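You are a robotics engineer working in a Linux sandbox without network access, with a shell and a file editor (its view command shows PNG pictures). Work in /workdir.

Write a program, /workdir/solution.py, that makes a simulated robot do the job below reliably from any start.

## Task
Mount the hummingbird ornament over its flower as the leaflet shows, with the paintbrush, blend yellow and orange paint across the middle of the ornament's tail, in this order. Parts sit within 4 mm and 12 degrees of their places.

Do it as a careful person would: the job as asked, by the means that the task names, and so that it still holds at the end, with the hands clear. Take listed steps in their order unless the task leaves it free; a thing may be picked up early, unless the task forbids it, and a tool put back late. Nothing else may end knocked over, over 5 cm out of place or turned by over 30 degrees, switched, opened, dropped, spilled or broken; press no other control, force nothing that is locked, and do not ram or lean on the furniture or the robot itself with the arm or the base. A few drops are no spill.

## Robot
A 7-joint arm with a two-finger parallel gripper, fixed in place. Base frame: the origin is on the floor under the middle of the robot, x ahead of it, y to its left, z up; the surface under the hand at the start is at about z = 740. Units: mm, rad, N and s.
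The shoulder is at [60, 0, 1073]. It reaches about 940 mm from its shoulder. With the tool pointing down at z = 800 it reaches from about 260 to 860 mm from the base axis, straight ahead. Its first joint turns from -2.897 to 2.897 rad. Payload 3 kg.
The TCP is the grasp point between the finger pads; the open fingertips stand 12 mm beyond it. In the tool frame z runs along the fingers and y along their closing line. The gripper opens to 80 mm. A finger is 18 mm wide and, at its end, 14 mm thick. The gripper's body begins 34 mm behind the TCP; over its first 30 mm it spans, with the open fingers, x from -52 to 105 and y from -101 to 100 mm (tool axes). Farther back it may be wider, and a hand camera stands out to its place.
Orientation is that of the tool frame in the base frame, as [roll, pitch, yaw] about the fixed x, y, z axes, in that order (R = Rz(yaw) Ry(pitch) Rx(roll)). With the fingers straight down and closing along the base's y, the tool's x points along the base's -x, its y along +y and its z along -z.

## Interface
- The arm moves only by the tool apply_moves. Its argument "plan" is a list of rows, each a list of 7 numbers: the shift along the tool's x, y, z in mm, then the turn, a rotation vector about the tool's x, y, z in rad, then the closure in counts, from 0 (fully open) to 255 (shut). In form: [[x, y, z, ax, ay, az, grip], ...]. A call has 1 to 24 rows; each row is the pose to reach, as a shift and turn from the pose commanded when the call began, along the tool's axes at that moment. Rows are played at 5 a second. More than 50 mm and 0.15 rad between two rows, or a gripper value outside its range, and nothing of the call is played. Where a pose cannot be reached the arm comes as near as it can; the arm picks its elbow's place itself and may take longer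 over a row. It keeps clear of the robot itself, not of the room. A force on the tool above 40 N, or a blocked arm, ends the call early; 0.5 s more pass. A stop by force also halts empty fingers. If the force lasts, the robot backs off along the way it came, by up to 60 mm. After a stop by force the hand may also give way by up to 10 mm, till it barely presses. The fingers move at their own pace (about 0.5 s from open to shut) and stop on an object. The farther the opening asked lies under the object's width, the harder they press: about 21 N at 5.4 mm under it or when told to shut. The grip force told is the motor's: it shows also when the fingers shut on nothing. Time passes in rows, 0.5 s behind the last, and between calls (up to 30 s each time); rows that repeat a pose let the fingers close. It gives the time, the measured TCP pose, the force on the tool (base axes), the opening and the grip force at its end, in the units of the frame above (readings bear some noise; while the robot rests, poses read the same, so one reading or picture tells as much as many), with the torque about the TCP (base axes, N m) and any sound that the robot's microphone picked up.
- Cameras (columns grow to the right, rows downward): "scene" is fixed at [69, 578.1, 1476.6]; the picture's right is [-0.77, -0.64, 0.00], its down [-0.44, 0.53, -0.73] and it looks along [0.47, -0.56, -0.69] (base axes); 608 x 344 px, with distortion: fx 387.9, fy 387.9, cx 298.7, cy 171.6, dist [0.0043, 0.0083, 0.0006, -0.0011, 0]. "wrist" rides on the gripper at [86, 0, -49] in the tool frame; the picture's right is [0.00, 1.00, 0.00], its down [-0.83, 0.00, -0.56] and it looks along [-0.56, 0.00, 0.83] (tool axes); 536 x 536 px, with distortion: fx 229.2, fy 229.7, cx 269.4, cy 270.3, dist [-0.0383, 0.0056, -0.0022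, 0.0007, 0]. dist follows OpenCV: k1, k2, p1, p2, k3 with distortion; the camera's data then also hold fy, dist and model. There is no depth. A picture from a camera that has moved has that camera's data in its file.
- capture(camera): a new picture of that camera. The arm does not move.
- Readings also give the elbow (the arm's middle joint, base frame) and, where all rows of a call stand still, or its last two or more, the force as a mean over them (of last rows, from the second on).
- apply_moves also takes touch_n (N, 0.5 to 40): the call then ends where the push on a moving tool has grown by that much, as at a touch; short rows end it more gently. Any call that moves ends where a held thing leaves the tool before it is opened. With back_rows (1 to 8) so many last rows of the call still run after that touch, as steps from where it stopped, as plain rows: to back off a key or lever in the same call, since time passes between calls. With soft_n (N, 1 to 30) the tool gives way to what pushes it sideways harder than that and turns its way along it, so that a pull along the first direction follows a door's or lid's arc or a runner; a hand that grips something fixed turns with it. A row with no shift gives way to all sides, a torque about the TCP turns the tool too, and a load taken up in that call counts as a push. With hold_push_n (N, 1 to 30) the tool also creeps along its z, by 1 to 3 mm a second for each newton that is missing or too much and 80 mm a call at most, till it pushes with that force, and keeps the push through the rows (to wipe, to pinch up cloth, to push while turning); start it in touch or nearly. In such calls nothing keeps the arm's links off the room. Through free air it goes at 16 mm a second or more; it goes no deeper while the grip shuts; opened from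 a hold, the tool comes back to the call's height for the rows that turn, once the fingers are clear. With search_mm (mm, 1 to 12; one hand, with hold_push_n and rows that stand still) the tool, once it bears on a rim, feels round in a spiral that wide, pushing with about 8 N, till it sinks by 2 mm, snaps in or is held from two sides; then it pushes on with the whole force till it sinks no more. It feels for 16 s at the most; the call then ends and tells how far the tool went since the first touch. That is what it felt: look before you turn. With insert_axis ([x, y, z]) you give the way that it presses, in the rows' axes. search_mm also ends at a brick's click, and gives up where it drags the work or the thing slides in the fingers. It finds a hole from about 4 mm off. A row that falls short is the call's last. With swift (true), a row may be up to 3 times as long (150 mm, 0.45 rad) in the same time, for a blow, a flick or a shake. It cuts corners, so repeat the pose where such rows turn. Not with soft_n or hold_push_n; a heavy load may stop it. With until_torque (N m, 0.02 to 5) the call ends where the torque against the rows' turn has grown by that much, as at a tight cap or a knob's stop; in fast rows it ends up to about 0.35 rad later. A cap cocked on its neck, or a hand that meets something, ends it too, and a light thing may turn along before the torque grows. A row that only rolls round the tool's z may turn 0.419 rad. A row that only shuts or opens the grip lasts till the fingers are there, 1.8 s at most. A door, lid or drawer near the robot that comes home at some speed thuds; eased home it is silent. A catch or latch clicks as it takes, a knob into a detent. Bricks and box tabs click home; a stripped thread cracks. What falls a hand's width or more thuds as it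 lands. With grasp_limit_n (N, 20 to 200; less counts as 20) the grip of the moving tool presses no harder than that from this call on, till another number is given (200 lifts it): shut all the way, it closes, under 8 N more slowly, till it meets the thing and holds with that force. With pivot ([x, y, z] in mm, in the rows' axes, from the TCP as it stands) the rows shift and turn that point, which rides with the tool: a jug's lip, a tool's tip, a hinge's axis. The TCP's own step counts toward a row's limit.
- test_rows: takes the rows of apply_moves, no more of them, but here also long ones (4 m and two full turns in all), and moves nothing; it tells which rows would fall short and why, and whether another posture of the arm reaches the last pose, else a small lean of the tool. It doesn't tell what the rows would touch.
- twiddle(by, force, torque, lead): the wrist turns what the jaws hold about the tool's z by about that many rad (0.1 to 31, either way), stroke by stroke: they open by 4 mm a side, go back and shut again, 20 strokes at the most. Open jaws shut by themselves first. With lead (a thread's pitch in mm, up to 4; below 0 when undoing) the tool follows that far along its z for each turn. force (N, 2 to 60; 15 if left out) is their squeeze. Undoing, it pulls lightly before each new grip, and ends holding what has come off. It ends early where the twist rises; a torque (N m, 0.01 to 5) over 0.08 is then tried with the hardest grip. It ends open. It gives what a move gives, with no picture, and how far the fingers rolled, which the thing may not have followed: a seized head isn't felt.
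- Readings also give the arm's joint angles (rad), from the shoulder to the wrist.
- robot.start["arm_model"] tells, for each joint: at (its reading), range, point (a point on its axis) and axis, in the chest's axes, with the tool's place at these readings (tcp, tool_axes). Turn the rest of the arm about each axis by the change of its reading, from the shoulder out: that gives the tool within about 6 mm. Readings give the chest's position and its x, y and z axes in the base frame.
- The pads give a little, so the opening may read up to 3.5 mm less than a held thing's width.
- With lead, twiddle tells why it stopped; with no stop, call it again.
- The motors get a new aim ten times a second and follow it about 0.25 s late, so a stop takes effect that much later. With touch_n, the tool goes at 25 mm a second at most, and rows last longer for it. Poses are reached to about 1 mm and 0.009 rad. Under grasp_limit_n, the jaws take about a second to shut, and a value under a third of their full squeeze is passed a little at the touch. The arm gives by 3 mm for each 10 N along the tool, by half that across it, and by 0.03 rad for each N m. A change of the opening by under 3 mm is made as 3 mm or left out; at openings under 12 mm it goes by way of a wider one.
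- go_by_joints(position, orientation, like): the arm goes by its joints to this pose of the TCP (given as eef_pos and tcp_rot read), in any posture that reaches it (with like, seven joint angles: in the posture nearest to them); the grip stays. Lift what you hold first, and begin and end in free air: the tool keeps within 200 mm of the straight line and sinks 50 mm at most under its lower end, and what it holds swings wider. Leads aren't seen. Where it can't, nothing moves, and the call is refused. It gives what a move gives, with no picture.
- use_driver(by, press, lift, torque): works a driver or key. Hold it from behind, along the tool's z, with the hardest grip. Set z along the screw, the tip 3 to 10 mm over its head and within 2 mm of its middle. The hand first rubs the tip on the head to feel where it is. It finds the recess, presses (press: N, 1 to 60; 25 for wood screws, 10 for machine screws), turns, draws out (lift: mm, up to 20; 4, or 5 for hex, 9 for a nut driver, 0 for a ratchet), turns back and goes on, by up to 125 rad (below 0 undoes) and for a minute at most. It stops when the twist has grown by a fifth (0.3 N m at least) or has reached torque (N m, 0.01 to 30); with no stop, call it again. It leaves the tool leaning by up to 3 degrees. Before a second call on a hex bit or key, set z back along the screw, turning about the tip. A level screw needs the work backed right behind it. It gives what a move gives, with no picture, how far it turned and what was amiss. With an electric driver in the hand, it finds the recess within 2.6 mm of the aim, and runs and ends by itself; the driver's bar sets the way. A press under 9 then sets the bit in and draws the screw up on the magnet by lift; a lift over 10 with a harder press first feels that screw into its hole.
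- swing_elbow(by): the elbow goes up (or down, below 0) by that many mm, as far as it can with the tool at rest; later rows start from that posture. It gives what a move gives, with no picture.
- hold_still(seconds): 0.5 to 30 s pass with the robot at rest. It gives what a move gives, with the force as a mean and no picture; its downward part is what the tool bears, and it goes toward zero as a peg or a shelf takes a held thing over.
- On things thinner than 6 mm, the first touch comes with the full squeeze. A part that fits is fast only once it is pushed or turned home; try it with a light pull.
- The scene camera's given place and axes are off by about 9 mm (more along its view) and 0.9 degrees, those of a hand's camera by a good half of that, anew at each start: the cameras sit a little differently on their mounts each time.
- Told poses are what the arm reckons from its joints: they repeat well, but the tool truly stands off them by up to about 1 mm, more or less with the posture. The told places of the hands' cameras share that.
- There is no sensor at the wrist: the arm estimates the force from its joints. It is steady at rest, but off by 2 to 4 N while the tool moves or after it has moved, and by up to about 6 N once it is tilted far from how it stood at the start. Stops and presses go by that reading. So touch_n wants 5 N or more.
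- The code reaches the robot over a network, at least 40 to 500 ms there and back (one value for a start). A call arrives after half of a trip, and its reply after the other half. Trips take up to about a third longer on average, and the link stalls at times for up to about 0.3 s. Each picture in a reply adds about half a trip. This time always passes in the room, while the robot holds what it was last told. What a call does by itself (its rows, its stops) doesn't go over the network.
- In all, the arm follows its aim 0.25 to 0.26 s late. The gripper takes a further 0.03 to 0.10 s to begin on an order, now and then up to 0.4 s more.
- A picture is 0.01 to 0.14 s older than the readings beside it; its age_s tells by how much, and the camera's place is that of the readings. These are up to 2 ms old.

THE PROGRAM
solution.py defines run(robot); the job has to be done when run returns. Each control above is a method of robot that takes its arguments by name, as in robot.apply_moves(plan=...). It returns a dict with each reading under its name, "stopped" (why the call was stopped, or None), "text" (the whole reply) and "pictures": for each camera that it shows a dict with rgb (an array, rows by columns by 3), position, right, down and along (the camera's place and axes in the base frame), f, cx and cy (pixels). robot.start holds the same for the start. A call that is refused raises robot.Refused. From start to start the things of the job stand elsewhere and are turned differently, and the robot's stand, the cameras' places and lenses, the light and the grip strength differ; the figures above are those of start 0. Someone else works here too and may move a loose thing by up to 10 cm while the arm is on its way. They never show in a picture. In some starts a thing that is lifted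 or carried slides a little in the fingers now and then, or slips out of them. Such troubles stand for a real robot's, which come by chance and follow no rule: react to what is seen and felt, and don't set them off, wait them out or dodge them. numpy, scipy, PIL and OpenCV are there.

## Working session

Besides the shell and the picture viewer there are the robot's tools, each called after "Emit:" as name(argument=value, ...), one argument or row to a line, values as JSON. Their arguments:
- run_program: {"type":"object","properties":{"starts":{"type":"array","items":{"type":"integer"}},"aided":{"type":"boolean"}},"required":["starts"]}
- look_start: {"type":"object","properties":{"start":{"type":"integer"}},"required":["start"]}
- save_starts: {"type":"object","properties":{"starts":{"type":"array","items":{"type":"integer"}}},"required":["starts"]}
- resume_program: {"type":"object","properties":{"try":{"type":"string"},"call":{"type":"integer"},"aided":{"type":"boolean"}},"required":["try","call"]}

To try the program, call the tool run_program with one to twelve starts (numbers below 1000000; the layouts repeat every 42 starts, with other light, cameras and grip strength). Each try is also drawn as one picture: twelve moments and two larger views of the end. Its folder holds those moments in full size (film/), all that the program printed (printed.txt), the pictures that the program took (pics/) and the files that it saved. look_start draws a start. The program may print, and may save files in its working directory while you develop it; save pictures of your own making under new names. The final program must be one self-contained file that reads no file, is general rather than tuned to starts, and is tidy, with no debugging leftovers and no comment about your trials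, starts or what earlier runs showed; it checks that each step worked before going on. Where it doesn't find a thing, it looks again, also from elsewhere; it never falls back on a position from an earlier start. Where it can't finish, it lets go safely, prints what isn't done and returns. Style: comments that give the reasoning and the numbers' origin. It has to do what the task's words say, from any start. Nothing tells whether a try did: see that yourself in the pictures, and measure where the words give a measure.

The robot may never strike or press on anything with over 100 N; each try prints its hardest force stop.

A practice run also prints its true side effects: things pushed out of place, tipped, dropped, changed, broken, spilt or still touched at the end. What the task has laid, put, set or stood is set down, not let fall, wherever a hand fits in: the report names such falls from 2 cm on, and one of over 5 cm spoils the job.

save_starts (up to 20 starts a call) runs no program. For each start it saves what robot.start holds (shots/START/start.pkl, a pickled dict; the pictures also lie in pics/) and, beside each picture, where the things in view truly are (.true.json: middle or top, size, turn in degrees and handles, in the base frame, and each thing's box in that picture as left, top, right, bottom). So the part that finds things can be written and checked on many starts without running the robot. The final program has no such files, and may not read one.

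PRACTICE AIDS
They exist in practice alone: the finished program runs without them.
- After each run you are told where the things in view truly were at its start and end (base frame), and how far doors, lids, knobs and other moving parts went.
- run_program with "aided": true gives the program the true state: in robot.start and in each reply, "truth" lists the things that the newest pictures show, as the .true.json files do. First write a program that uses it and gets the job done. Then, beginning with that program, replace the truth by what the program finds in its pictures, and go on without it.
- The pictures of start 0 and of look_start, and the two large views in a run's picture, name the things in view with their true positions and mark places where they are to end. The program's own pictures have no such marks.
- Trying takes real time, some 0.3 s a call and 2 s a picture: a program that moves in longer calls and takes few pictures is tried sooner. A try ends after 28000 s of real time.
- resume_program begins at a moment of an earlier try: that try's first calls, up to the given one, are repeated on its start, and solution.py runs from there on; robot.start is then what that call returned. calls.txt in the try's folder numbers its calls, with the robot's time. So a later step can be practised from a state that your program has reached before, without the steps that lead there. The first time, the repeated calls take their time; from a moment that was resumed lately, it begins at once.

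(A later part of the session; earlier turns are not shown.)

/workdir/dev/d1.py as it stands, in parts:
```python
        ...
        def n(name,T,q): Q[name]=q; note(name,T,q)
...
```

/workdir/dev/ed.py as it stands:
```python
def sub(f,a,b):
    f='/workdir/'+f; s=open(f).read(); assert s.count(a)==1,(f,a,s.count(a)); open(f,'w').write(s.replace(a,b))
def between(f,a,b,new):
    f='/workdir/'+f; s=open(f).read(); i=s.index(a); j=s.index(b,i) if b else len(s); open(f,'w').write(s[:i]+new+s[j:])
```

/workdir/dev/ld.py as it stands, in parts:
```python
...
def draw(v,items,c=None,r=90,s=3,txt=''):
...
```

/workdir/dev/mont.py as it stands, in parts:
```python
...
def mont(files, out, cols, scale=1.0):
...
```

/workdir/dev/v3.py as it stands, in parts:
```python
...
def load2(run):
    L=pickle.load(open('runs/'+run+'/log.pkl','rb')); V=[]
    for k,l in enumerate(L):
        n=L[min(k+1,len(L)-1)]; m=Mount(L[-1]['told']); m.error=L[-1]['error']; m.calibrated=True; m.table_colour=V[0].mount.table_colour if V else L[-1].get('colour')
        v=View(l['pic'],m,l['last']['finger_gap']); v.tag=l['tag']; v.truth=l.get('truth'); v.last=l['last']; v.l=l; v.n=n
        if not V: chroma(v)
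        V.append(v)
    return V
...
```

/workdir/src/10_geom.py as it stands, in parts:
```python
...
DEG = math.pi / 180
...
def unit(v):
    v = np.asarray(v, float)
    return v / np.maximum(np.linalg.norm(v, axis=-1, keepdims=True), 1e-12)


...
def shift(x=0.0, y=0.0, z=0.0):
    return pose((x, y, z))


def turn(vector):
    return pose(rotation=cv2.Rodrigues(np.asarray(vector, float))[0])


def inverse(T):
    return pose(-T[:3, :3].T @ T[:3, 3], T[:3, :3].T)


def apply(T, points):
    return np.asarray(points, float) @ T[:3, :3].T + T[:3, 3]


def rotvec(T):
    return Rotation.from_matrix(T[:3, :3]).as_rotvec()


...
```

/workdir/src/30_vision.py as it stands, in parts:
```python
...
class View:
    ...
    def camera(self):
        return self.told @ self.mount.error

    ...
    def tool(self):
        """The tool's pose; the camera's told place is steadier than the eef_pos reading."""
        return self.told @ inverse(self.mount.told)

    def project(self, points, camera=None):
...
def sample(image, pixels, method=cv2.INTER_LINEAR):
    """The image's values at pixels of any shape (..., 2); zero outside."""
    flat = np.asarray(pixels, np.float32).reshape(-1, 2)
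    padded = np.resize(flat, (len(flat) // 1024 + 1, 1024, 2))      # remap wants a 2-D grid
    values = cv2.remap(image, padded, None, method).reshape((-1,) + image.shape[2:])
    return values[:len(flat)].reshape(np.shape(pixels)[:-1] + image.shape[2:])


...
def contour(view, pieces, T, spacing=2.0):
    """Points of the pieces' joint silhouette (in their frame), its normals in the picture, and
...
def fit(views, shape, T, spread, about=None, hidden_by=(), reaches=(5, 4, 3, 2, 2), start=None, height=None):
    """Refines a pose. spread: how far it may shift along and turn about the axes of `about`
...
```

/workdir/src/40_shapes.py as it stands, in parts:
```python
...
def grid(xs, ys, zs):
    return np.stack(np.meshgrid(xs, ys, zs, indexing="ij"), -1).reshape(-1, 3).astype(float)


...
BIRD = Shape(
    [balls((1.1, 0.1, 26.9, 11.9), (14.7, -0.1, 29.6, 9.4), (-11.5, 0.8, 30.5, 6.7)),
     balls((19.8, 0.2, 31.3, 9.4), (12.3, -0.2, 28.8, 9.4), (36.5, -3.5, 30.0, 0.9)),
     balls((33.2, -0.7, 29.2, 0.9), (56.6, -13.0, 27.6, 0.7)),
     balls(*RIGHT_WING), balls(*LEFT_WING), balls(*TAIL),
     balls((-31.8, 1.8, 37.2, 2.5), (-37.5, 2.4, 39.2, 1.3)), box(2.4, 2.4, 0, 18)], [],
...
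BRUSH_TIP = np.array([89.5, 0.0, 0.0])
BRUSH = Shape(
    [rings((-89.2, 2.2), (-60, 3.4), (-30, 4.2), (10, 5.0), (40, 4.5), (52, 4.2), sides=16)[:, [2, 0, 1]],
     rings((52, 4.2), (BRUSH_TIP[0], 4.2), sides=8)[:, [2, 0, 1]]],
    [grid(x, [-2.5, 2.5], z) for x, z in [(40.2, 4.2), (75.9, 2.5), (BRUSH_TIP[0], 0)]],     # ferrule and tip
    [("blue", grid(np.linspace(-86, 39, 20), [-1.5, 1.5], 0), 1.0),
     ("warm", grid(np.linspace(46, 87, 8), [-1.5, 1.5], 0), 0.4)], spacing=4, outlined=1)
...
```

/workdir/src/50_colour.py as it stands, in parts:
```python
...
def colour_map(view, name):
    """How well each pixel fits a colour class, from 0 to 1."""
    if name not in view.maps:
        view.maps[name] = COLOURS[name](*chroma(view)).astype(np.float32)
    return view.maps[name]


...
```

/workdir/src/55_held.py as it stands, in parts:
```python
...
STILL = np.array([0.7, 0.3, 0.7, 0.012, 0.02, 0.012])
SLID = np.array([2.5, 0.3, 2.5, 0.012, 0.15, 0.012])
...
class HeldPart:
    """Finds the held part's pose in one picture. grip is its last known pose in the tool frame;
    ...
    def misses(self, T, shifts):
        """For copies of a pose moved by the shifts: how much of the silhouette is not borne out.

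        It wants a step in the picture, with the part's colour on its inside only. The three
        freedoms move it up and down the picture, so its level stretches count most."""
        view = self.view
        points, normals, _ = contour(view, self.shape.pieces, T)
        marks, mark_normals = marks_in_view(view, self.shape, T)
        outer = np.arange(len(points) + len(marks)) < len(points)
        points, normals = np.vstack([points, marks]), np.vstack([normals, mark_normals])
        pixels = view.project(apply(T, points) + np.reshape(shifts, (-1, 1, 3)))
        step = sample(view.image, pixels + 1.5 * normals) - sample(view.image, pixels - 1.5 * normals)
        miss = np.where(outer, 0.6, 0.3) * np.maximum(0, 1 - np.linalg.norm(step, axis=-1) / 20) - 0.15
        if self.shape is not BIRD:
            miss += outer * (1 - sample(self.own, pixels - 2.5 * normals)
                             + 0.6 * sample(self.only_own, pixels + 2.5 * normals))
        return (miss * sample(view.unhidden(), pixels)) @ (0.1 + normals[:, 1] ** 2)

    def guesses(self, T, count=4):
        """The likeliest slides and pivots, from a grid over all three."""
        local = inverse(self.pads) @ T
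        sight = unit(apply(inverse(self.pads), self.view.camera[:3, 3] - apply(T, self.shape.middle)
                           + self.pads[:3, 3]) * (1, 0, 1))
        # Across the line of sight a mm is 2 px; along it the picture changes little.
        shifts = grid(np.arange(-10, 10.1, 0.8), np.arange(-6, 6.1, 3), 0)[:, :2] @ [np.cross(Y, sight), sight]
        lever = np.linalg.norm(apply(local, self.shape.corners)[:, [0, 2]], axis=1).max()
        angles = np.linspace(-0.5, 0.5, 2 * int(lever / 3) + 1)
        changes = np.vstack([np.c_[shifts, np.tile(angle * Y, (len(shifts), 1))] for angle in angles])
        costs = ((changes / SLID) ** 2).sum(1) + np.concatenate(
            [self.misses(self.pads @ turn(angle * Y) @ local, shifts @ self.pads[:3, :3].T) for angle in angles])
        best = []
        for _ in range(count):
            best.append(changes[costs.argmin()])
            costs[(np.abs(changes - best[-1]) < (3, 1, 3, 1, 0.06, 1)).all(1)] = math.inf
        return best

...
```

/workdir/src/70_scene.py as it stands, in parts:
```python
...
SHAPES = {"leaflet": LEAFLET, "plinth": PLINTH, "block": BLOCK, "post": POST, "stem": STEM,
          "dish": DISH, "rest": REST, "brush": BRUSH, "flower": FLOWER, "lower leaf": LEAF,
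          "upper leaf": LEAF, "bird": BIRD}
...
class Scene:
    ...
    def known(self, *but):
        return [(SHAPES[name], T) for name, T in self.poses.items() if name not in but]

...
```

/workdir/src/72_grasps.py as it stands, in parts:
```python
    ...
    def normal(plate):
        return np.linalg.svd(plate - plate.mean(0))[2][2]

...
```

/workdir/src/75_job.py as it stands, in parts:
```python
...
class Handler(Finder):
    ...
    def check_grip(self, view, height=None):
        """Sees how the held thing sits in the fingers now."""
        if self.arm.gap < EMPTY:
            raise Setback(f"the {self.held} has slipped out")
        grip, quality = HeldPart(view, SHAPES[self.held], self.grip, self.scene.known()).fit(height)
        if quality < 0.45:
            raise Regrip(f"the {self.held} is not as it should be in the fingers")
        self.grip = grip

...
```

```bash
cd /workdir && cat runs/016_start0/printed.txt | head -24; python3 dev/v3.py 016_start0 9,10,12,13r,14r,15r,17,18,23r 130 1.8 3 190
```

```text
    sight bird p1 0.79 [-0.0, -0.1, 0.32] [-0.5, -0.5, -1.1] 
[([628.0, 40.0, 849.0], -92.0, 0, [816.0, 882.0])]
found dish p4 [590.0, -168.0, 744.0] tilt 0 truth d[1.6, 0.3, -0.5] yaw4.0 tilt0 z[740.0, 749.0]
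found brush p6 [610.0, -209.0, 754.0] tilt 0 truth d[-0.2, 1.0, 0.7] yaw-146.0 tilt2 z[747.0, 760.0]
  take brush #15 at [10.0, 0.0, 10.0] z [0.0, 0.0, -1.0] y [0.0, -1.0, 0.0]
    #21 1 {'grasp_limit_n': 25.0} -> z763.6 gap8.7 F[-0.3, 0.2, -0.1] 
attitude [ 0.12 -0.7  -0.71]
    grip p9 q0.80 [-1.1, 2.1] 3.2 truth d[-0.2, 2.0, -0.2] yaw-80.0 tilt42 z[786.0, 913.0] 
    grip p10 q0.91 [0.2, -1.3] 0.5 truth d[-0.4, 0.8, 0.2] yaw-80.0 tilt44 z[768.0, 900.0] 
attitude [ 0.7  -0.12 -0.71] bird x [-0.04 -0.95 -0.3 ]
    grip p11 q0.93 [-1.0, -0.3] -0.2 truth d[-0.4, 0.4, 0.4] yaw-11.0 tilt45 z[892.0, 1026.0] 
before p 12 bird [([628.0, 40.0, 849.0], -92.0, 0, [816.0, 882.0])] brush [([571.0, 100.0, 930.0], -10.0, 45, [863.0, 996.0])]
[(-3, -5), (3, -5)] 1.0 p 13 bird [([628.0, 40.0, 849.0], -92.0, 0, [816.0, 882.0])] brush [([570.0, 101.0, 930.0], -10.0, 45, [864.0, 997.0])]
    grip p13 q0.91 [-0.1, -0.1] -0.2 truth d[0.1, 0.1, 0.8] yaw-10.0 tilt45 z[864.0, 997.0] 
[(-3, -5), (3, -5)] 3.0 p 14 bird [([628.0, 40.0, 849.0], -92.0, 0, [816.0, 883.0])] brush [([571.0, 102.0, 929.0], -10.0, 45, [863.0, 996.0])]
    grip p14 q0.87 [-0.1, -0.1] 0.1 truth d[-0.1, 0.1, 0.7] yaw-10.0 tilt45 z[863.0, 996.0] 
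[(0, 5), (0, 5)] 3.7 p 15 bird [([628.0, 40.0, 849.0], -92.0, 0, [816.0, 883.0])] brush [([571.0, 101.0, 929.0], -10.0, 45, [863.0, 996.0])]
    grip p15 q0.88 [-0.1, -0.2] -0.2 truth d[0.1, 0.8, 1.0] yaw-10.0 tilt45 z[863.0, 996.0] 
    grip p15 q0.91 [-0.0, 0.0] -1.7 truth d[-0.0, 0.8, 0.7] yaw-10.0 tilt45 z[863.0, 996.0] 
attitude [ 0.66 -0.24 -0.71]
    grip p16 q0.90 [-0.0, -0.1] -0.2 truth d[0.1, 0.5, 0.8] yaw-20.0 tilt45 z[780.0, 914.0] 
    grip p17 q0.92 [-0.0, -0.2] -0.4 truth d[0.2, 0.7, 1.0] yaw-20.0 tilt45 z[768.0, 901.0] 
attitude [ 0.7  -0.12 -0.71] bird x [-0.04 -0.95 -0.3 ]
    grip p18 q0.64 [0.8, -7.0] -6.1 truth d[6.3, -0.4, 6.5] yaw-10.0 tilt45 z[890.0, 1023.0] 
```

View /workdir/dev/a.png

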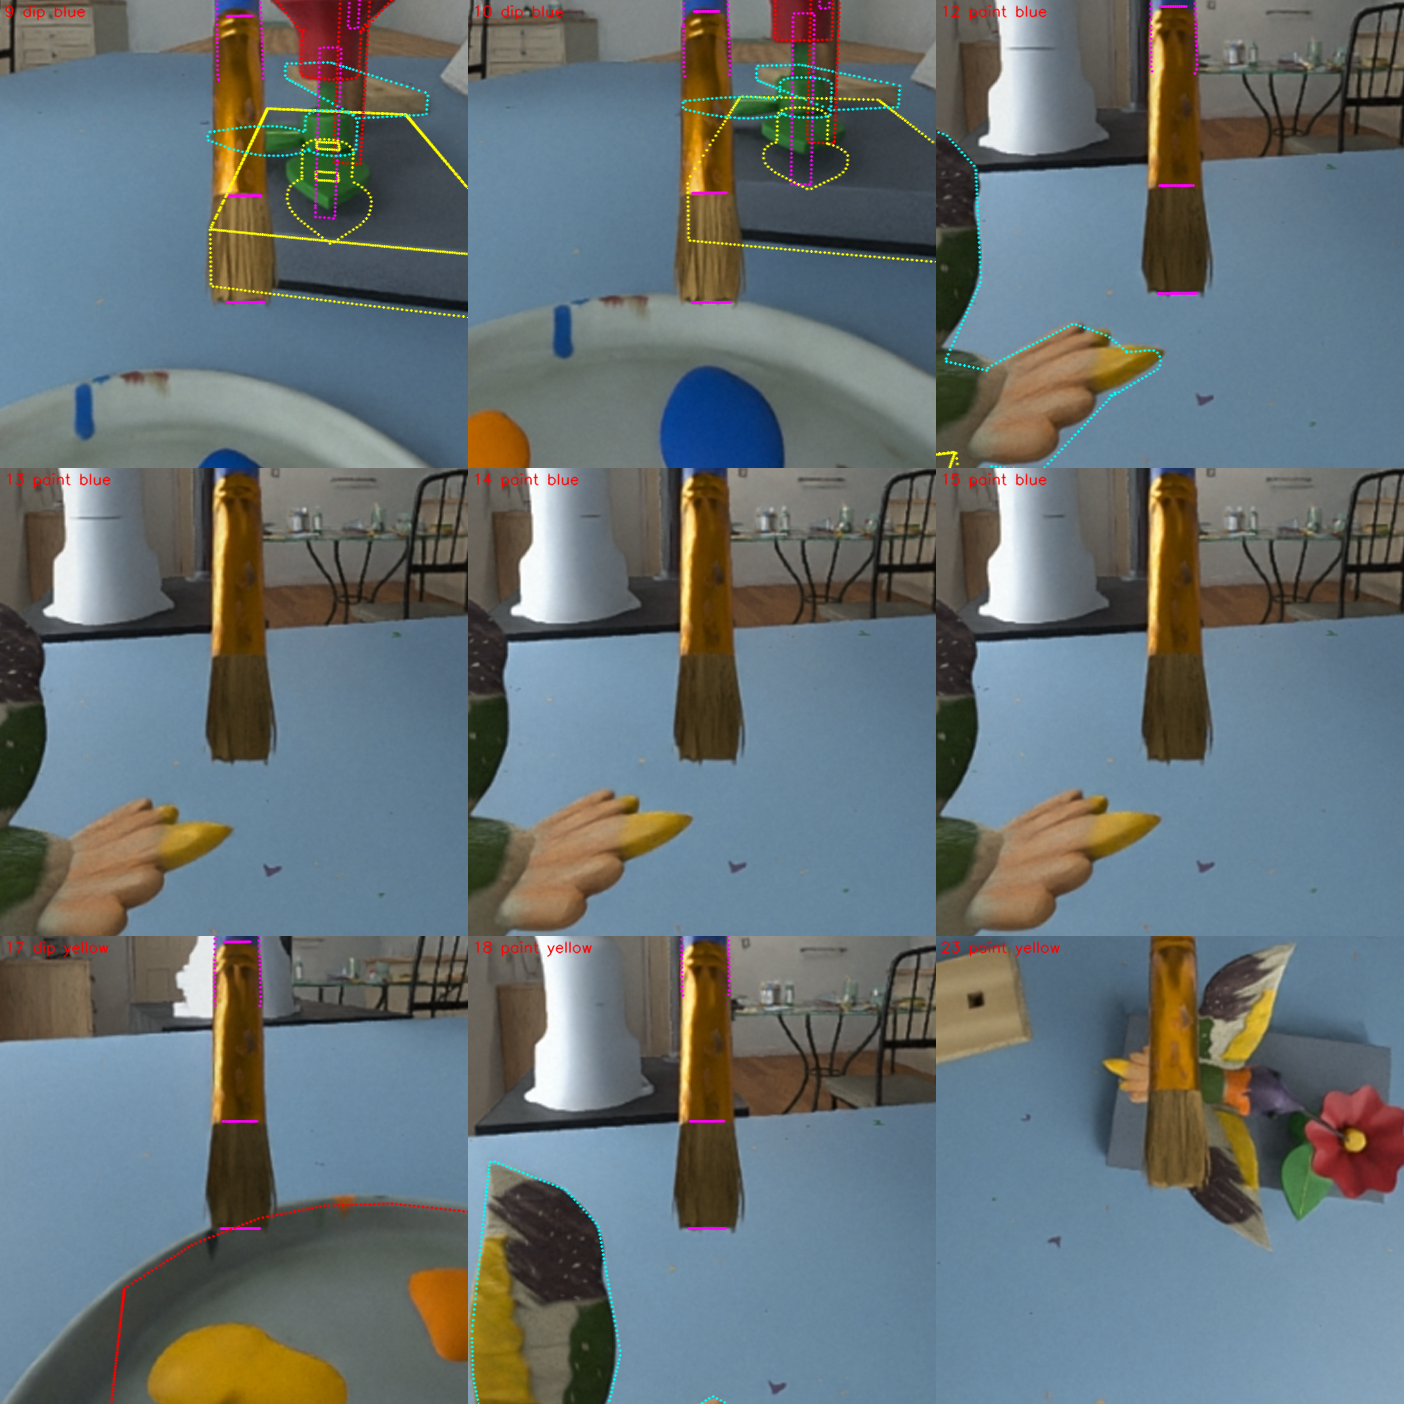

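```bash
cd /workdir && cat > dev/b1.py <<'E'
__name__='x'
exec(open('/workdir/dev/v3.py').read())
V=load2('016_start0'); v=V[18]; g=V[17].n['grip']
H=HeldPart(v,BRUSH,g,[]); T=H.before
for start in [None,np.zeros(6)]+H.guesses(T):
    spread=STILL if start is None else SLID
    found,support=fit([v],BRUSH,T,spread,H.pads,(),(4,3,2,2),start,None)
    change=inverse(H.pads)@found@inverse(T)@H.pads
    x=np.r_[change[:3,3],rotvec(change)]
    print(start,x,np.sum((x/spread)**2).round(1),H.misses(found,(0,0,0)),round(support,2))
ims=[draw(v,[(BRUSH,T)],c=(268,300),r=230,s=2),draw(V[9],[(BRUSH,V[9].tool@g)],c=(268,300),r=230,s=2)]
mont(ims,'dev/a.png',2,1)
E
python3 dev/b1.py; cp dev/a.png dev/b.png; python3 dev/v3.py 013_start0 9r,10r,11r,12r,13r,14r 60 3.5 3 150
```

```text
None [-0.07  0.1  -0.3  -0.   -0.01 -0.  ] 0.5 [13.11] 0.92
[0. 0. 0. 0. 0. 0.] [-0.1   0.11 -0.42 -0.   -0.01 -0.01] 0.4 [12.72] 0.91
[-0.66  0.   -1.   -0.   -0.03 -0.  ] [-0.1   0.11 -0.42 -0.   -0.01 -0.01] 0.4 [12.75] 0.9
[-0.98  0.    3.99  0.    0.01  0.  ] [ 0.09  0.05  1.93 -0.    0.03 -0.  ] 0.8 [13.13] 0.77
[0.22 0.   0.33 0.   0.06 0.  ] [-0.11  0.11 -0.43 -0.   -0.01 -0.01] 0.4 [12.8] 0.91
[-0.34  0.   -5.99 -0.   -0.1  -0.  ] [-0.01 -0.05 -6.88  0.   -0.11  0.  ] 8.2 [0.96] 0.7
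```

View /workdir/dev/b.png

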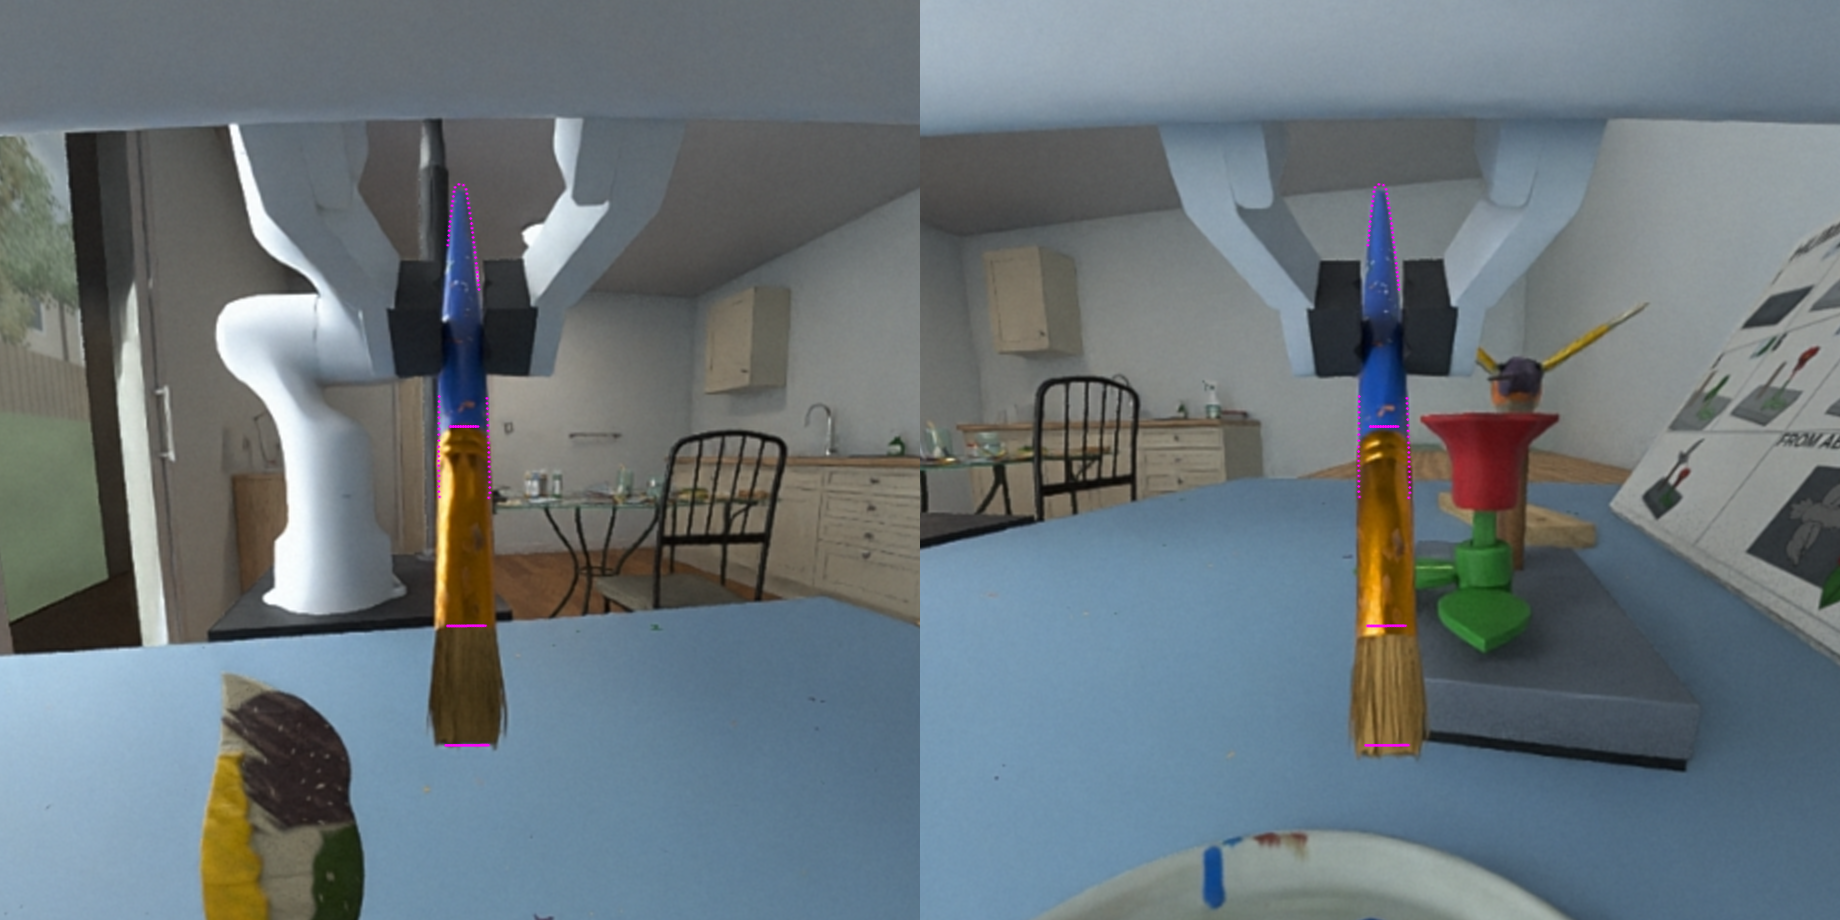

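View /workdir/dev/a.png

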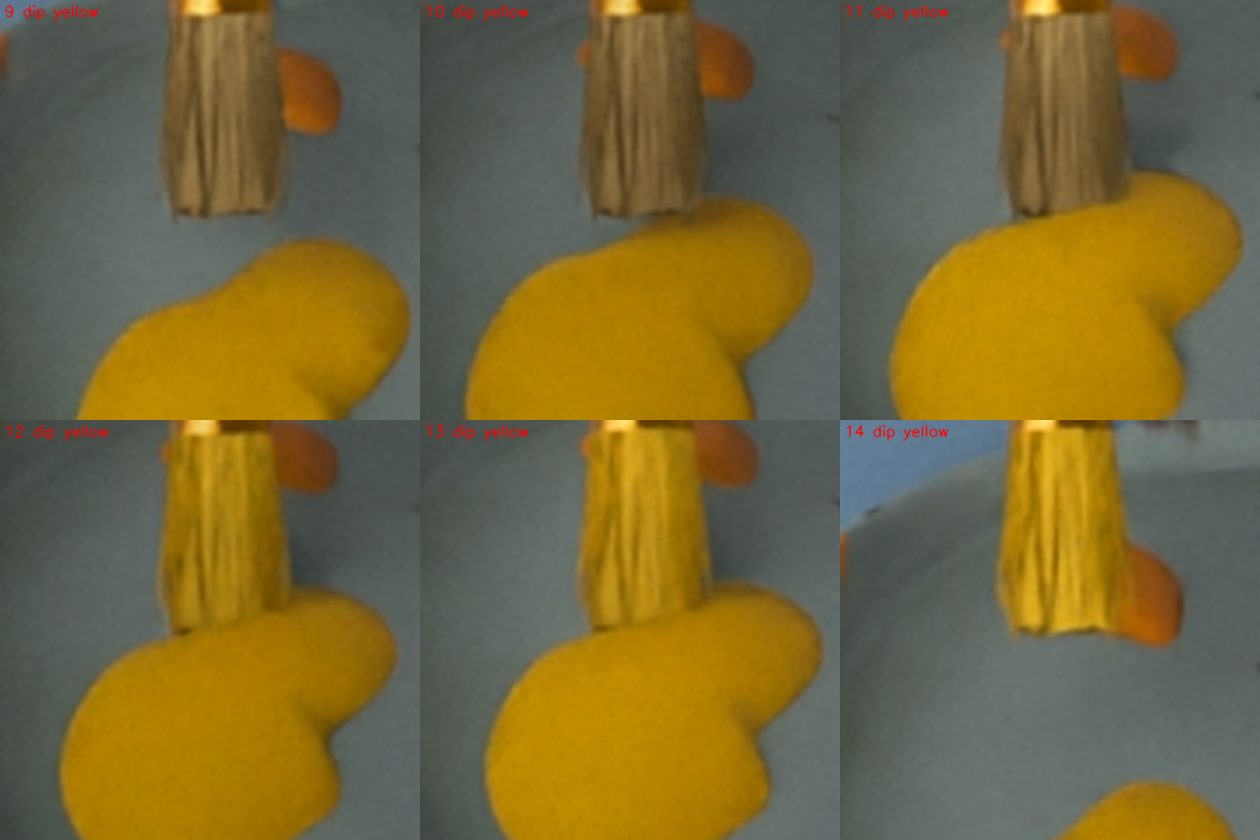

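```bash
cd /workdir && python3 - <<'E'
exec(open('dev/ed.py').read())
sub('src/55_held.py','''        points, normals, _ = contour(view, self.shape.pieces, T)
''','''        points, normals, owner = contour(view, self.shape.pieces, T)
        points, normals = points[owner < self.shape.outlined], normals[owner < self.shape.outlined]
''')
sub('src/55_held.py','if self.shape is not BIRD:','if self.shape not in (BIRD, BRUSH):     # these have many colours')
E
cat > dev/b2.py <<'E'
__name__='x'
exec(open('/workdir/dev/v3.py').read())
rng=np.random.default_rng(0)
for run,ks in [('016_start0',range(9,24)),('013_start0',range(7,28,2))]:
  V=load2(run); g0=inverse(shift(10)@turn(math.pi*Y)@turn(math.pi*Z)@shift(z=-10))
  for k in ks:
    v=V[k]; out=[]
    for j in range(4):
        d=np.zeros(3) if j==0 else rng.normal(size=3)*(4,2,0.1)
        g,q=HeldPart(v,BRUSH,shift(d[0],0,d[1]+10)@turn(d[2]*Y)@shift(z=-10)@g0,[]).fit()
        out.append(f'{apply(g,BRUSH_TIP)[[0,2]].round(1)} {math.atan2(-g[2,0],g[0,0])/DEG:.1f} q{q:.2f}')
        if j==0: T=v.tool@g
    t=[t for t in v.truth if t['name']=='paintbrush'][0]
    print(k,' | '.join(out),'  d',(T[:3,3]-t['centre']).round(1),round(math.asin(-T[2,0])/DEG-t['tilt'],1))
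E
python3 dev/b2.py
```

```text
9 [78.9  5.3] 3.7 q0.90 | [78.9  5.1] 3.4 q0.95 | [78.9  5.2] 3.4 q0.95 | [78.9  5.2] 3.4 q0.95   d [-0.2  0.9  0.6] -0.4
10 [78.9  5.2] 3.5 q0.95 | [78.8  5.7] 3.9 q0.88 | [70.5 18.2] -6.4 q0.46 | [78.9  5.3] 3.3 q0.94   d [-0.3  0.5  0.6] 0.4
11 [77.7  5.7] 3.2 q0.91 | [77.7  5.6] 3.3 q0.91 | [79.4 -8. ] 11.9 q0.80 | [77.7  5.6] 3.2 q0.90   d [-0.4  0.5  0.7] 0.7
12 [77.7  5.7] 3.1 q0.87 | [77.7  5.8] 3.0 q0.87 | [77.7  5.8] 3.0 q0.87 | [77.7  5.7] 3.1 q0.87   d [-0.2  1.2  0.6] 0.4
13 [77.7  5.7] 3.2 q0.90 | [77.7  5.7] 3.2 q0.90 | [79.5 -8.6] 11.1 q0.78 | [84.9  9.4] 1.7 q0.72   d [0.1 0.2 1. ] 0.3
14 [77.7  5.4] 3.3 q0.86 | [77.7  5.3] 3.5 q0.85 | [ 80.1 -13.5] 20.4 q0.85 | [77.6  5.5] 3.2 q0.85   d [-0.1  0.2  1.1] 0.3
15 [77.6  5.6] 3.1 q0.84 | [77.6  5.7] 3.0 q0.83 | [77.6  5.9] 2.7 q0.84 | [77.6  5.6] 3.1 q0.84   d [0.2 1.  1.3] 0.5
16 [77.7  5.4] 3.6 q0.90 | [77.7  5.4] 3.5 q0.89 | [ 83.2 -11.7] 15.7 q0.81 | [77.7  5.5] 3.4 q0.89   d [-0.   0.7  0.9] 0.2
17 [77.7  5.6] 3.2 q0.90 | [81.3 -5.4] 11.0 q0.85 | [77.6  5.9] 2.7 q0.87 | [77.7  5.4] 3.8 q0.89   d [0.1 0.8 1.1] 0.3
18 [77.6  5.9] 2.7 q0.85 | [76.  17.8] -6.1 q0.58 | [77.6  5.9] 2.7 q0.86 | [79.1 -6.1] 10.0 q0.82   d [0.4 0.4 1.4] 0.8
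19 [77.6  5.5] 3.8 q0.86 | [77.6  5.7] 5.3 q0.86 | [77.5  6. ] 2.7 q0.82 | [77.5  6. ] 2.7 q0.83   d [-0.6  1.1  0.5] 0.4
20 [77.7  5.4] 3.8 q0.83 | [77.6  5.6] 3.5 q0.83 | [77.6  5.8] 2.8 q0.82 | [77.6  5.9] 2.8 q0.81   d [-0.1  0.7  0.7] 0.4
21 [76.1  5.8] 3.2 q0.84 | [76.1  5.4] 4.1 q0.85 | [76.1  5.8] 3.2 q0.85 | [ 83.1 -15.5] 18.4 q0.83   d [0.1 1.  0.6] 1.0
22 [76.1  5.7] 3.3 q0.85 | [82.6  2.9] 6.0 q0.79 | [82.3  9.5] 1.4 q0.73 | [76.1  5.8] 3.3 q0.84   d [-0.   0.7  1.3] 0.9
23 [75.4 -7.6] 15.0 q0.71 | [72.6  5.5] 4.0 q0.71 | [72.7  5.4] 4.0 q0.71 | [75.7 -9. ] 16.6 q0.77   d [-6.9 -0.4 -1.8] -67.3
7 [79.5  8.9] 0.2 q0.87 | [79.5  8.7] 3.8 q0.83 | [69.9 11.1] 0.6 q0.70 | [79.5  9.2] 1.4 q0.83   d [-0.5  1.3  1. ] -3.3
9 [79.5  9. ] 0.2 q0.93 | [79.5  8.9] 0.2 q0.94 | [79.5  8.8] 0.2 q0.94 | [78.7 11.9] -0.0 q0.87   d [-0.3 -0.2  0. ] 0.1
11 [79.6  8.8] 0.3 q0.88 | [78.7 11.9] -0.2 q0.84 | [79.6  8.9] -0.2 q0.87 | [69.5 11.8] 0.4 q0.77   d [-0.8 -0.4  0.3] -0.6
13 [78.9  9.7] 0.4 q0.87 | [79.1  8.4] 0.8 q0.88 | [79.1  8.7] 0.6 q0.86 | [85.8  3.5] 5.9 q0.77   d [-0.6  1.3  0.1] -0.3
15 [79.4  8. ] 0.9 q0.95 | [79.3  8.3] 2.5 q0.91 | [79.5  7.8] 0.9 q0.96 | [80.5 -3.4] 7.2 q0.84   d [0.5 0.8 0.6] 0.1
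17 [79.4  7.9] 1.0 q0.96 | [79.5  7.7] 1.0 q0.97 | [79.5  7.7] 1.0 q0.97 | [79.4  7.4] 5.7 q0.94   d [0.2 0.2 0.2] -0.5
19 [79.4  7.9] 1.0 q0.95 | [77.1 15.7] -6.9 q0.66 | [79.5  7.7] 1.0 q0.95 | [79.5  7.6] 1.0 q0.94   d [0.7 0.1 0.2] 0.1
21 [79.4  8. ] 0.9 q0.92 | [79.3  8. ] 3.1 q0.87 | [79.4  7.8] 0.9 q0.95 | [79.4  7.7] 1.0 q0.96   d [-0.1 -0.2  0.8] -0.4
23 [79.3  8.2] 1.0 q0.93 | [79.3  8.2] 1.0 q0.93 | [79.2  8.6] 2.0 q0.91 | [79.2  8.7] 1.3 q0.90   d [0.3 0.6 0.2] -0.6
25 [79.2  7.2] 1.9 q0.91 | [79.3  6.6] 1.7 q0.97 | [90.8 24.5] -10.8 q0.60 | [79.3  6.5] 1.9 q0.96   d [-0.5  0.5  0.6] -0.4
27 [79.1  4.3] 3.5 q0.91 | [80.2 -5.2] 12.3 q0.86 | [79.1  4.5] 3.1 q0.92 | [72.9 -0.8] 9.0 q0.76   d [0.3 0.9 0.5] 0.2
```

```bash
cd /workdir && python3 - <<'E'
exec(open('dev/ed.py').read())
sub('src/55_held.py','''        points, normals, owner = contour(view, self.shape.pieces, T)
        points, normals = points[owner < self.shape.outlined], normals[owner < self.shape.outlined]
''','''        points, normals, _ = contour(view, self.shape.pieces, T)
''')
sub('src/55_held.py','if self.shape not in (BIRD, BRUSH):     # these have many colours','if self.shape is not BIRD:')
s=open('src/55_held.py').read()
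s+='''

class HeldBrush(HeldPart):
    def misses(self, T, shifts):
        """The brush runs straight up the picture, so only what changes along it tells its pose:
        its colours, and the steps at both ends of ferrule and bristles."""
        view = self.view

        def seen(image, points):
            return sample(image, view.project(apply(T, points) + np.reshape(shifts, (-1, 1, 3))))

        def share(colour, low, high, z):
            return seen(colour_map(view, colour), grid(np.linspace(low, high, 8), 0, z)).mean(-1)

        miss = (12 * (2 - share("blue", 33, 39.5, 4.2) - share("warm", 41, 47, 4.2))
                + 6 * (share("warm", 90, 96, 0) - share("warm", 83, 89, 0))
                + 6 * (share("blue", -104, -92, 0) - share("blue", -86, -74, 0)))
        for mark in self.shape.marks:
            step = (seen(view.image, mark + 0.6 * X) - seen(view.image, mark - 0.6 * X)).mean(1)
            miss -= 3 * np.log1p(np.linalg.norm(step, axis=-1) / 5)
        return miss
'''
open('src/55_held.py','w').write(s)
sub('src/40_shapes.py','[grid(x, [-2.5, 2.5], z) for x, z','[grid(x, np.linspace(-2.5, 2.5, 5), z) for x, z')
sub('src/75_job.py','''        grip, quality = HeldPart(view, SHAPES[self.held], self.grip, self.scene.known()).fit(height)
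''','''        kind = HeldBrush if self.held == "brush" else HeldPart
        grip, quality = kind(view, SHAPES[self.held], self.grip, self.scene.known()).fit(height)
''')
E
sed -i 's/HeldPart(/HeldBrush(/' dev/b2.py; time python3 dev/b2.py
```

```text
9 [78.9  5.2] 3.4 q0.95 | [78.9  5.1] 3.4 q0.95 | [78.9  5.2] 3.4 q0.95 | [78.9  5.2] 3.4 q0.95   d [-0.1  0.5  1. ] -0.1
10 [78.9  5.2] 3.5 q0.95 | [78.8  5.4] 3.2 q0.94 | [78.8  5.4] 3.3 q0.94 | [78.9  5.4] 3.3 q0.94   d [-0.3  0.4  0.7] 0.5
11 [77.7  5.7] 3.2 q0.90 | [77.7  5.8] 3.1 q0.90 | [77.7  5.6] 3.2 q0.90 | [77.7  5.6] 3.2 q0.90   d [-0.4  0.5  0.7] 0.7
12 [77.7  5.8] 3.0 q0.87 | [77.7  5.8] 3.0 q0.87 | [77.7  5.8] 3.0 q0.87 | [77.7  5.8] 3.0 q0.87   d [-0.2  1.3  0.6] 0.6
13 [77.7  5.7] 3.2 q0.90 | [77.7  5.7] 3.2 q0.90 | [77.7  5.5] 3.3 q0.90 | [77.7  5.5] 3.4 q0.91   d [0.1 0.2 1. ] 0.4
14 [77.7  5.4] 3.3 q0.85 | [77.7  5.3] 3.5 q0.86 | [ 80.1 -13.7] 20.6 q0.86 | [77.6  5.5] 3.2 q0.85   d [-0.   0.2  1.1] 0.3
15 [77.6  5.6] 3.1 q0.84 | [77.6  5.6] 3.1 q0.84 | [77.6  5.7] 2.9 q0.84 | [77.6  5.6] 3.1 q0.84   d [0.1 1.  1.2] 0.4
16 [77.7  5.4] 3.6 q0.90 | [77.7  5.5] 3.5 q0.89 | [77.7  5.4] 3.6 q0.89 | [77.7  5.5] 3.5 q0.89   d [-0.   0.7  0.9] 0.2
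17 [77.7  5.6] 3.2 q0.90 | [77.7  5.6] 3.2 q0.90 | [77.7  5.6] 3.3 q0.91 | [77.7  5.5] 3.7 q0.89   d [0.1 0.8 1.1] 0.3
18 [77.6  5.8] 2.8 q0.86 | [77.6  5.9] 2.7 q0.85 | [77.6  5.9] 2.7 q0.86 | [77.6  5.8] 2.9 q0.86   d [0.4 0.5 1.3] 0.7
19 [77.6  5.9] 2.8 q0.84 | [77.6  5.8] 3.1 q0.86 | [77.6  5.9] 2.9 q0.84 | [77.5  6. ] 2.6 q0.84   d [-0.   1.1  1.4] 1.3
20 [77.6  5.8] 2.9 q0.82 | [77.6  5.8] 2.9 q0.82 | [77.6  5.8] 2.9 q0.82 | [77.6  5.9] 2.8 q0.81   d [0.5 0.7 1.5] 1.2
21 [76.1  5.8] 3.2 q0.85 | [76.  6.] 3.1 q0.83 | [76.   5.8] 3.2 q0.84 | [76.1  5.5] 3.4 q0.86   d [0.1 1.  0.7] 1.0
22 [76.1  5.8] 3.2 q0.84 | [76.1  5.6] 3.4 q0.85 | [76.1  5.7] 3.3 q0.85 | [76.1  5.8] 3.4 q0.82   d [0.  0.7 1.4] 1.0
23 [76.  -2.7] 9.5 q0.63 | [72.6  5.5] 4.0 q0.71 | [72.4  6.4] 2.8 q0.66 | [ 76.7 -13.9] 20.1 q0.78   d [-4.3  0.   0.9] -61.7
7 [79.5  8.9] 0.2 q0.87 | [83.6 -5.4] 11.2 q0.76 | [73.  16.6] -1.6 q0.72 | [79.5  9. ] -0.2 q0.89   d [-0.5  1.3  1. ] -3.3
9 [79.5  9. ] 0.2 q0.92 | [79.5  8.9] 0.2 q0.94 | [79.5  8.9] 0.2 q0.94 | [79.5  8.9] 0.2 q0.93   d [-0.3 -0.2  0. ] 0.1
11 [79.6  9. ] -0.4 q0.85 | [79.6  8.7] 0.1 q0.90 | [79.6  8.9] -0.2 q0.86 | [73.  16.6] -1.6 q0.78   d [-0.7 -1.   0.8] 0.0
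13 [78.9  9.7] 0.5 q0.87 | [79.   9.5] -0.8 q0.80 | [79.1  8.8] 0.5 q0.85 | [ 88.6 -15.4] 17.6 q0.66   d [-0.6  1.2  0.2] -0.3
15 [79.4  8. ] 0.9 q0.95 | [79.3  8.4] 2.4 q0.91 | [79.5  7.8] 0.9 q0.96 | [79.5  7.8] 0.9 q0.96   d [0.5 0.8 0.6] 0.1
17 [79.4  7.9] 1.0 q0.96 | [79.5  7.7] 1.0 q0.97 | [79.5  7.7] 1.0 q0.97 | [79.5  7.7] 1.0 q0.98   d [0.2 0.2 0.2] -0.5
19 [79.4  7.9] 1.0 q0.95 | [79.4  8.2] 0.2 q0.89 | [79.5  7.6] 1.0 q0.95 | [79.5  7.6] 1.0 q0.95   d [0.7 0.1 0.2] 0.1
21 [79.4  8. ] 0.9 q0.92 | [79.4  7.8] 1.0 q0.96 | [79.4  7.8] 0.9 q0.95 | [79.4  7.7] 1.0 q0.96   d [-0.1 -0.2  0.8] -0.4
23 [79.3  8.2] 1.0 q0.93 | [79.3  8.2] 0.4 q0.94 | [79.3  8.1] 1.0 q0.93 | [79.3  8.1] 0.6 q0.94   d [0.3 0.6 0.2] -0.6
25 [79.2  7.2] 1.9 q0.91 | [79.3  6.6] 1.7 q0.97 | [90.8 24.6] -10.8 q0.60 | [79.3  6.5] 1.8 q0.97   d [-0.5  0.4  0.7] -0.5
27 [79.1  4.4] 3.3 q0.90 | [79.2  4.2] 3.6 q0.91 | [79.1  4.5] 3.0 q0.91 | [79.1  4.4] 3.5 q0.90   d [0.4 0.7 0.6] 0.4
real	0m21.807s
user	0m21.422s
sys	0m0.393s
```

```bash
cd /workdir && python3 - <<'E'
exec(open('dev/ed.py').read())
sub('src/55_held.py','''        sight = unit(apply(inverse(self.pads), self.view.camera[:3, 3] - apply(T, self.shape.middle)
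                           + self.pads[:3, 3]) * (1, 0, 1))
''','''        focus = self.shape.marks[1].mean(0) if self.shape is BRUSH else self.shape.middle
        sight = unit((self.view.camera[:3, 3] - apply(T, focus)) @ self.pads[:3, :3] * (1, 0, 1))
''')
E
time python3 dev/b2.py | cut -c1-120
```

```text
9 [78.9  5.2] 3.4 q0.95 | [78.9  5.1] 3.4 q0.95 | [78.9  5.2] 3.4 q0.95 | [78.9  5.2] 3.4 q0.95   d [-0.1  0.5  1. ] -0.
10 [78.9  5.2] 3.5 q0.95 | [78.9  5.4] 3.2 q0.94 | [78.8  5.5] 3.2 q0.94 | [78.9  5.4] 3.3 q0.94   d [-0.3  0.4  0.7] 0.
11 [77.7  5.7] 3.2 q0.90 | [77.7  5.6] 3.3 q0.91 | [77.7  5.6] 3.2 q0.90 | [77.7  5.6] 3.2 q0.91   d [-0.4  0.5  0.7] 0.
12 [77.7  5.7] 3.1 q0.87 | [77.7  5.8] 3.0 q0.87 | [77.7  5.8] 3.1 q0.87 | [77.7  5.7] 3.1 q0.87   d [-0.2  1.2  0.6] 0.
13 [77.7  5.7] 3.2 q0.90 | [77.7  5.7] 3.2 q0.90 | [77.7  5.5] 3.3 q0.90 | [77.7  5.5] 3.4 q0.91   d [0.1 0.2 1. ] 0.3
14 [77.7  5.4] 3.3 q0.85 | [77.7  5.2] 3.6 q0.86 | [ 80.1 -13.7] 20.6 q0.86 | [77.7  5.4] 3.2 q0.85   d [-0.1  0.2  1. ]
15 [77.6  5.7] 3.0 q0.83 | [77.6  5.6] 3.2 q0.84 | [77.6  5.7] 3.0 q0.83 | [77.6  5.7] 3.0 q0.84   d [0.2 1.  1.3] 0.5
16 [77.7  5.5] 3.4 q0.89 | [77.7  5.5] 3.5 q0.89 | [77.7  5.4] 3.5 q0.89 | [77.7  5.5] 3.5 q0.90   d [0.1 0.7 1. ] 0.4
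17 [77.7  5.6] 3.2 q0.91 | [77.7  5.6] 3.2 q0.89 | [77.6  5.7] 3.0 q0.90 | [77.7  5.5] 3.7 q0.89   d [0.1 0.8 1.1] 0.2
18 [77.6  5.9] 2.8 q0.85 | [77.6  5.9] 2.7 q0.85 | [77.6  5.9] 2.7 q0.87 | [77.6  5.8] 2.9 q0.86   d [0.4 0.4 1.4] 0.8
19 [77.6  5.9] 2.9 q0.85 | [77.5  6. ] 2.8 q0.84 | [77.6  5.9] 2.9 q0.84 | [77.6  5.9] 2.8 q0.84   d [-0.   1.1  1.4] 1.
20 [77.6  5.8] 2.9 q0.82 | [77.6  5.9] 2.9 q0.82 | [77.6  5.8] 2.9 q0.82 | [77.6  5.8] 2.9 q0.81   d [0.5 0.7 1.6] 1.3
21 [76.1  5.8] 3.3 q0.85 | [76.   5.9] 3.2 q0.83 | [76.1  5.7] 3.3 q0.84 | [82.5 -2.5] 5.7 q0.72   d [0.1 1.  0.6] 1.0
22 [76.1  5.8] 3.2 q0.84 | [76.1  5.7] 3.4 q0.85 | [76.1  5.7] 3.4 q0.85 | [76.   5.8] 3.2 q0.83   d [0.  0.7 1.4] 1.1
23 [76.  -2.9] 9.6 q0.63 | [71.3  9. ] 1.1 q0.61 | [72.5  5.9] 3.3 q0.70 | [ 77.6 -17.7] 23.0 q0.79   d [-4.4  0.   1. ]
7 [79.5  8.9] 0.2 q0.87 | [82.7 -2.1] 8.6 q0.79 | [78.9 11.1] -2.2 q0.74 | [79.5  9. ] -0.2 q0.89   d [-0.5  1.3  1. ] -
9 [79.5  9. ] 0.2 q0.92 | [79.5  8.9] 0.2 q0.94 | [79.5  8.8] 0.2 q0.94 | [79.4  9.6] -1.0 q0.81   d [-0.3 -0.2  0. ] 0.
11 [79.6  8.8] 0.3 q0.88 | [79.6  8.6] 0.3 q0.90 | [79.5  9.3] -0.7 q0.83 | [73.  16.7] -1.6 q0.79   d [-0.8 -0.4  0.3] 
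13 [78.9  9.7] 0.5 q0.87 | [78.9  9.7] -1.1 q0.79 | [79.1  8.8] 0.5 q0.85 | [ 88.7 -14.8] 15.1 q0.66   d [-0.6  1.2  0.2
15 [79.4  8. ] 0.9 q0.95 | [79.3  8.4] 2.4 q0.91 | [79.5  7.8] 0.9 q0.96 | [79.4  7.9] 0.6 q0.95   d [0.5 0.8 0.6] 0.1
17 [79.4  7.9] 1.0 q0.96 | [79.5  7.7] 1.0 q0.97 | [79.5  7.7] 1.0 q0.97 | [79.5  7.7] 1.0 q0.98   d [0.2 0.2 0.2] -0.5
19 [79.4  7.9] 1.0 q0.95 | [79.5  7.8] 0.7 q0.94 | [79.5  7.6] 1.0 q0.95 | [79.5  7.6] 1.0 q0.94   d [0.7 0.1 0.2] 0.1
21 [79.4  8. ] 0.9 q0.92 | [79.4  7.8] 1.0 q0.96 | [79.4  7.8] 0.9 q0.95 | [79.4  7.7] 1.0 q0.96   d [-0.1 -0.2  0.8] -0
23 [79.3  8.2] 1.0 q0.93 | [79.3  8.2] 0.5 q0.94 | [79.3  8.1] 1.0 q0.93 | [79.3  8.1] 0.5 q0.94   d [0.3 0.6 0.2] -0.6
25 [79.2  7.2] 1.9 q0.91 | [79.3  6.5] 1.8 q0.98 | [ 95.6 -19.3] 14.3 q0.75 | [79.3  6.5] 1.8 q0.98   d [-0.5  0.4  0.7]
27 [79.1  4.4] 3.3 q0.90 | [79.2  4.2] 3.6 q0.91 | [79.1  4.5] 3.0 q0.92 | [79.1  4.4] 3.5 q0.90   d [0.4 0.7 0.6] 0.4
real	0m20.126s
user	0m19.972s
sys	0m0.346s
```

```bash
cd /workdir && cat > dev/b3.py <<'E'
__name__='x'
exec(open('/workdir/dev/v3.py').read())
rng=np.random.default_rng(0); bad=0;n=0
for run,ks in [('016_start0',range(9,24)),('013_start0',range(7,28,2))]:
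  V=load2(run); g0=inverse(shift(10)@turn(math.pi*Y)@turn(math.pi*Z)@shift(z=-10))
  for k in ks:
    v=V[k]
    ref=g0 if run[:3]=='013' else shift(-4*(k==23)-2,0,10)@turn(0.055*Y)@shift(z=-10)@g0
    ref,_=HeldBrush(v,BRUSH,ref,[]).fit()
    for j in range(6):
        d=rng.normal(size=3)*(4,1.5,0.1)
        H=HeldBrush(v,BRUSH,shift(d[0],0,d[1]+10)@turn(d[2]*Y)@shift(z=-10)@ref,[]); g,q=H.fit(); n+=1
        e=np.linalg.norm(apply(g,BRUSH_TIP)-apply(ref,BRUSH_TIP))
        if e>1.5: bad+=1; print(run,k,d,'err',round(e,1),'q',round(q,2),'miss',H.misses(v.tool@g,(0,0,0)),'true',H.misses(v.tool@ref,(0,0,0)))
print(bad,n)
E
python3 dev/b3.py
```

```text
016_start0 21 [12.26 -0.12 -0.2 ] err 10.6 q 0.75 miss [-18.05] true [-24.87]
016_start0 23 [ 4.27 -1.38  0.08] err 7.6 q 0.6 miss [-17.34] true [-23.03]
016_start0 23 [-3.32  3.52 -0.07] err 3.1 q 0.67 miss [-21.43] true [-23.03]
016_start0 23 [-1.81 -1.6  -0.03] err 3.7 q 0.62 miss [-22.76] true [-23.03]
016_start0 23 [-0.74 -2.12 -0.08] err 1.8 q 0.56 miss [-22.13] true [-23.03]
013_start0 7 [11.02  1.56 -0.08] err 18.7 q 0.76 miss [-23.39] true [-25.26]
013_start0 9 [-15.09   0.39  -0.  ] err 14.1 q 0.82 miss [-2.32] true [-22.96]
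013_start0 13 [-0.92  0.54 -0.03] err 3.2 q 0.88 miss [-17.61] true [-16.38]
8 156
```

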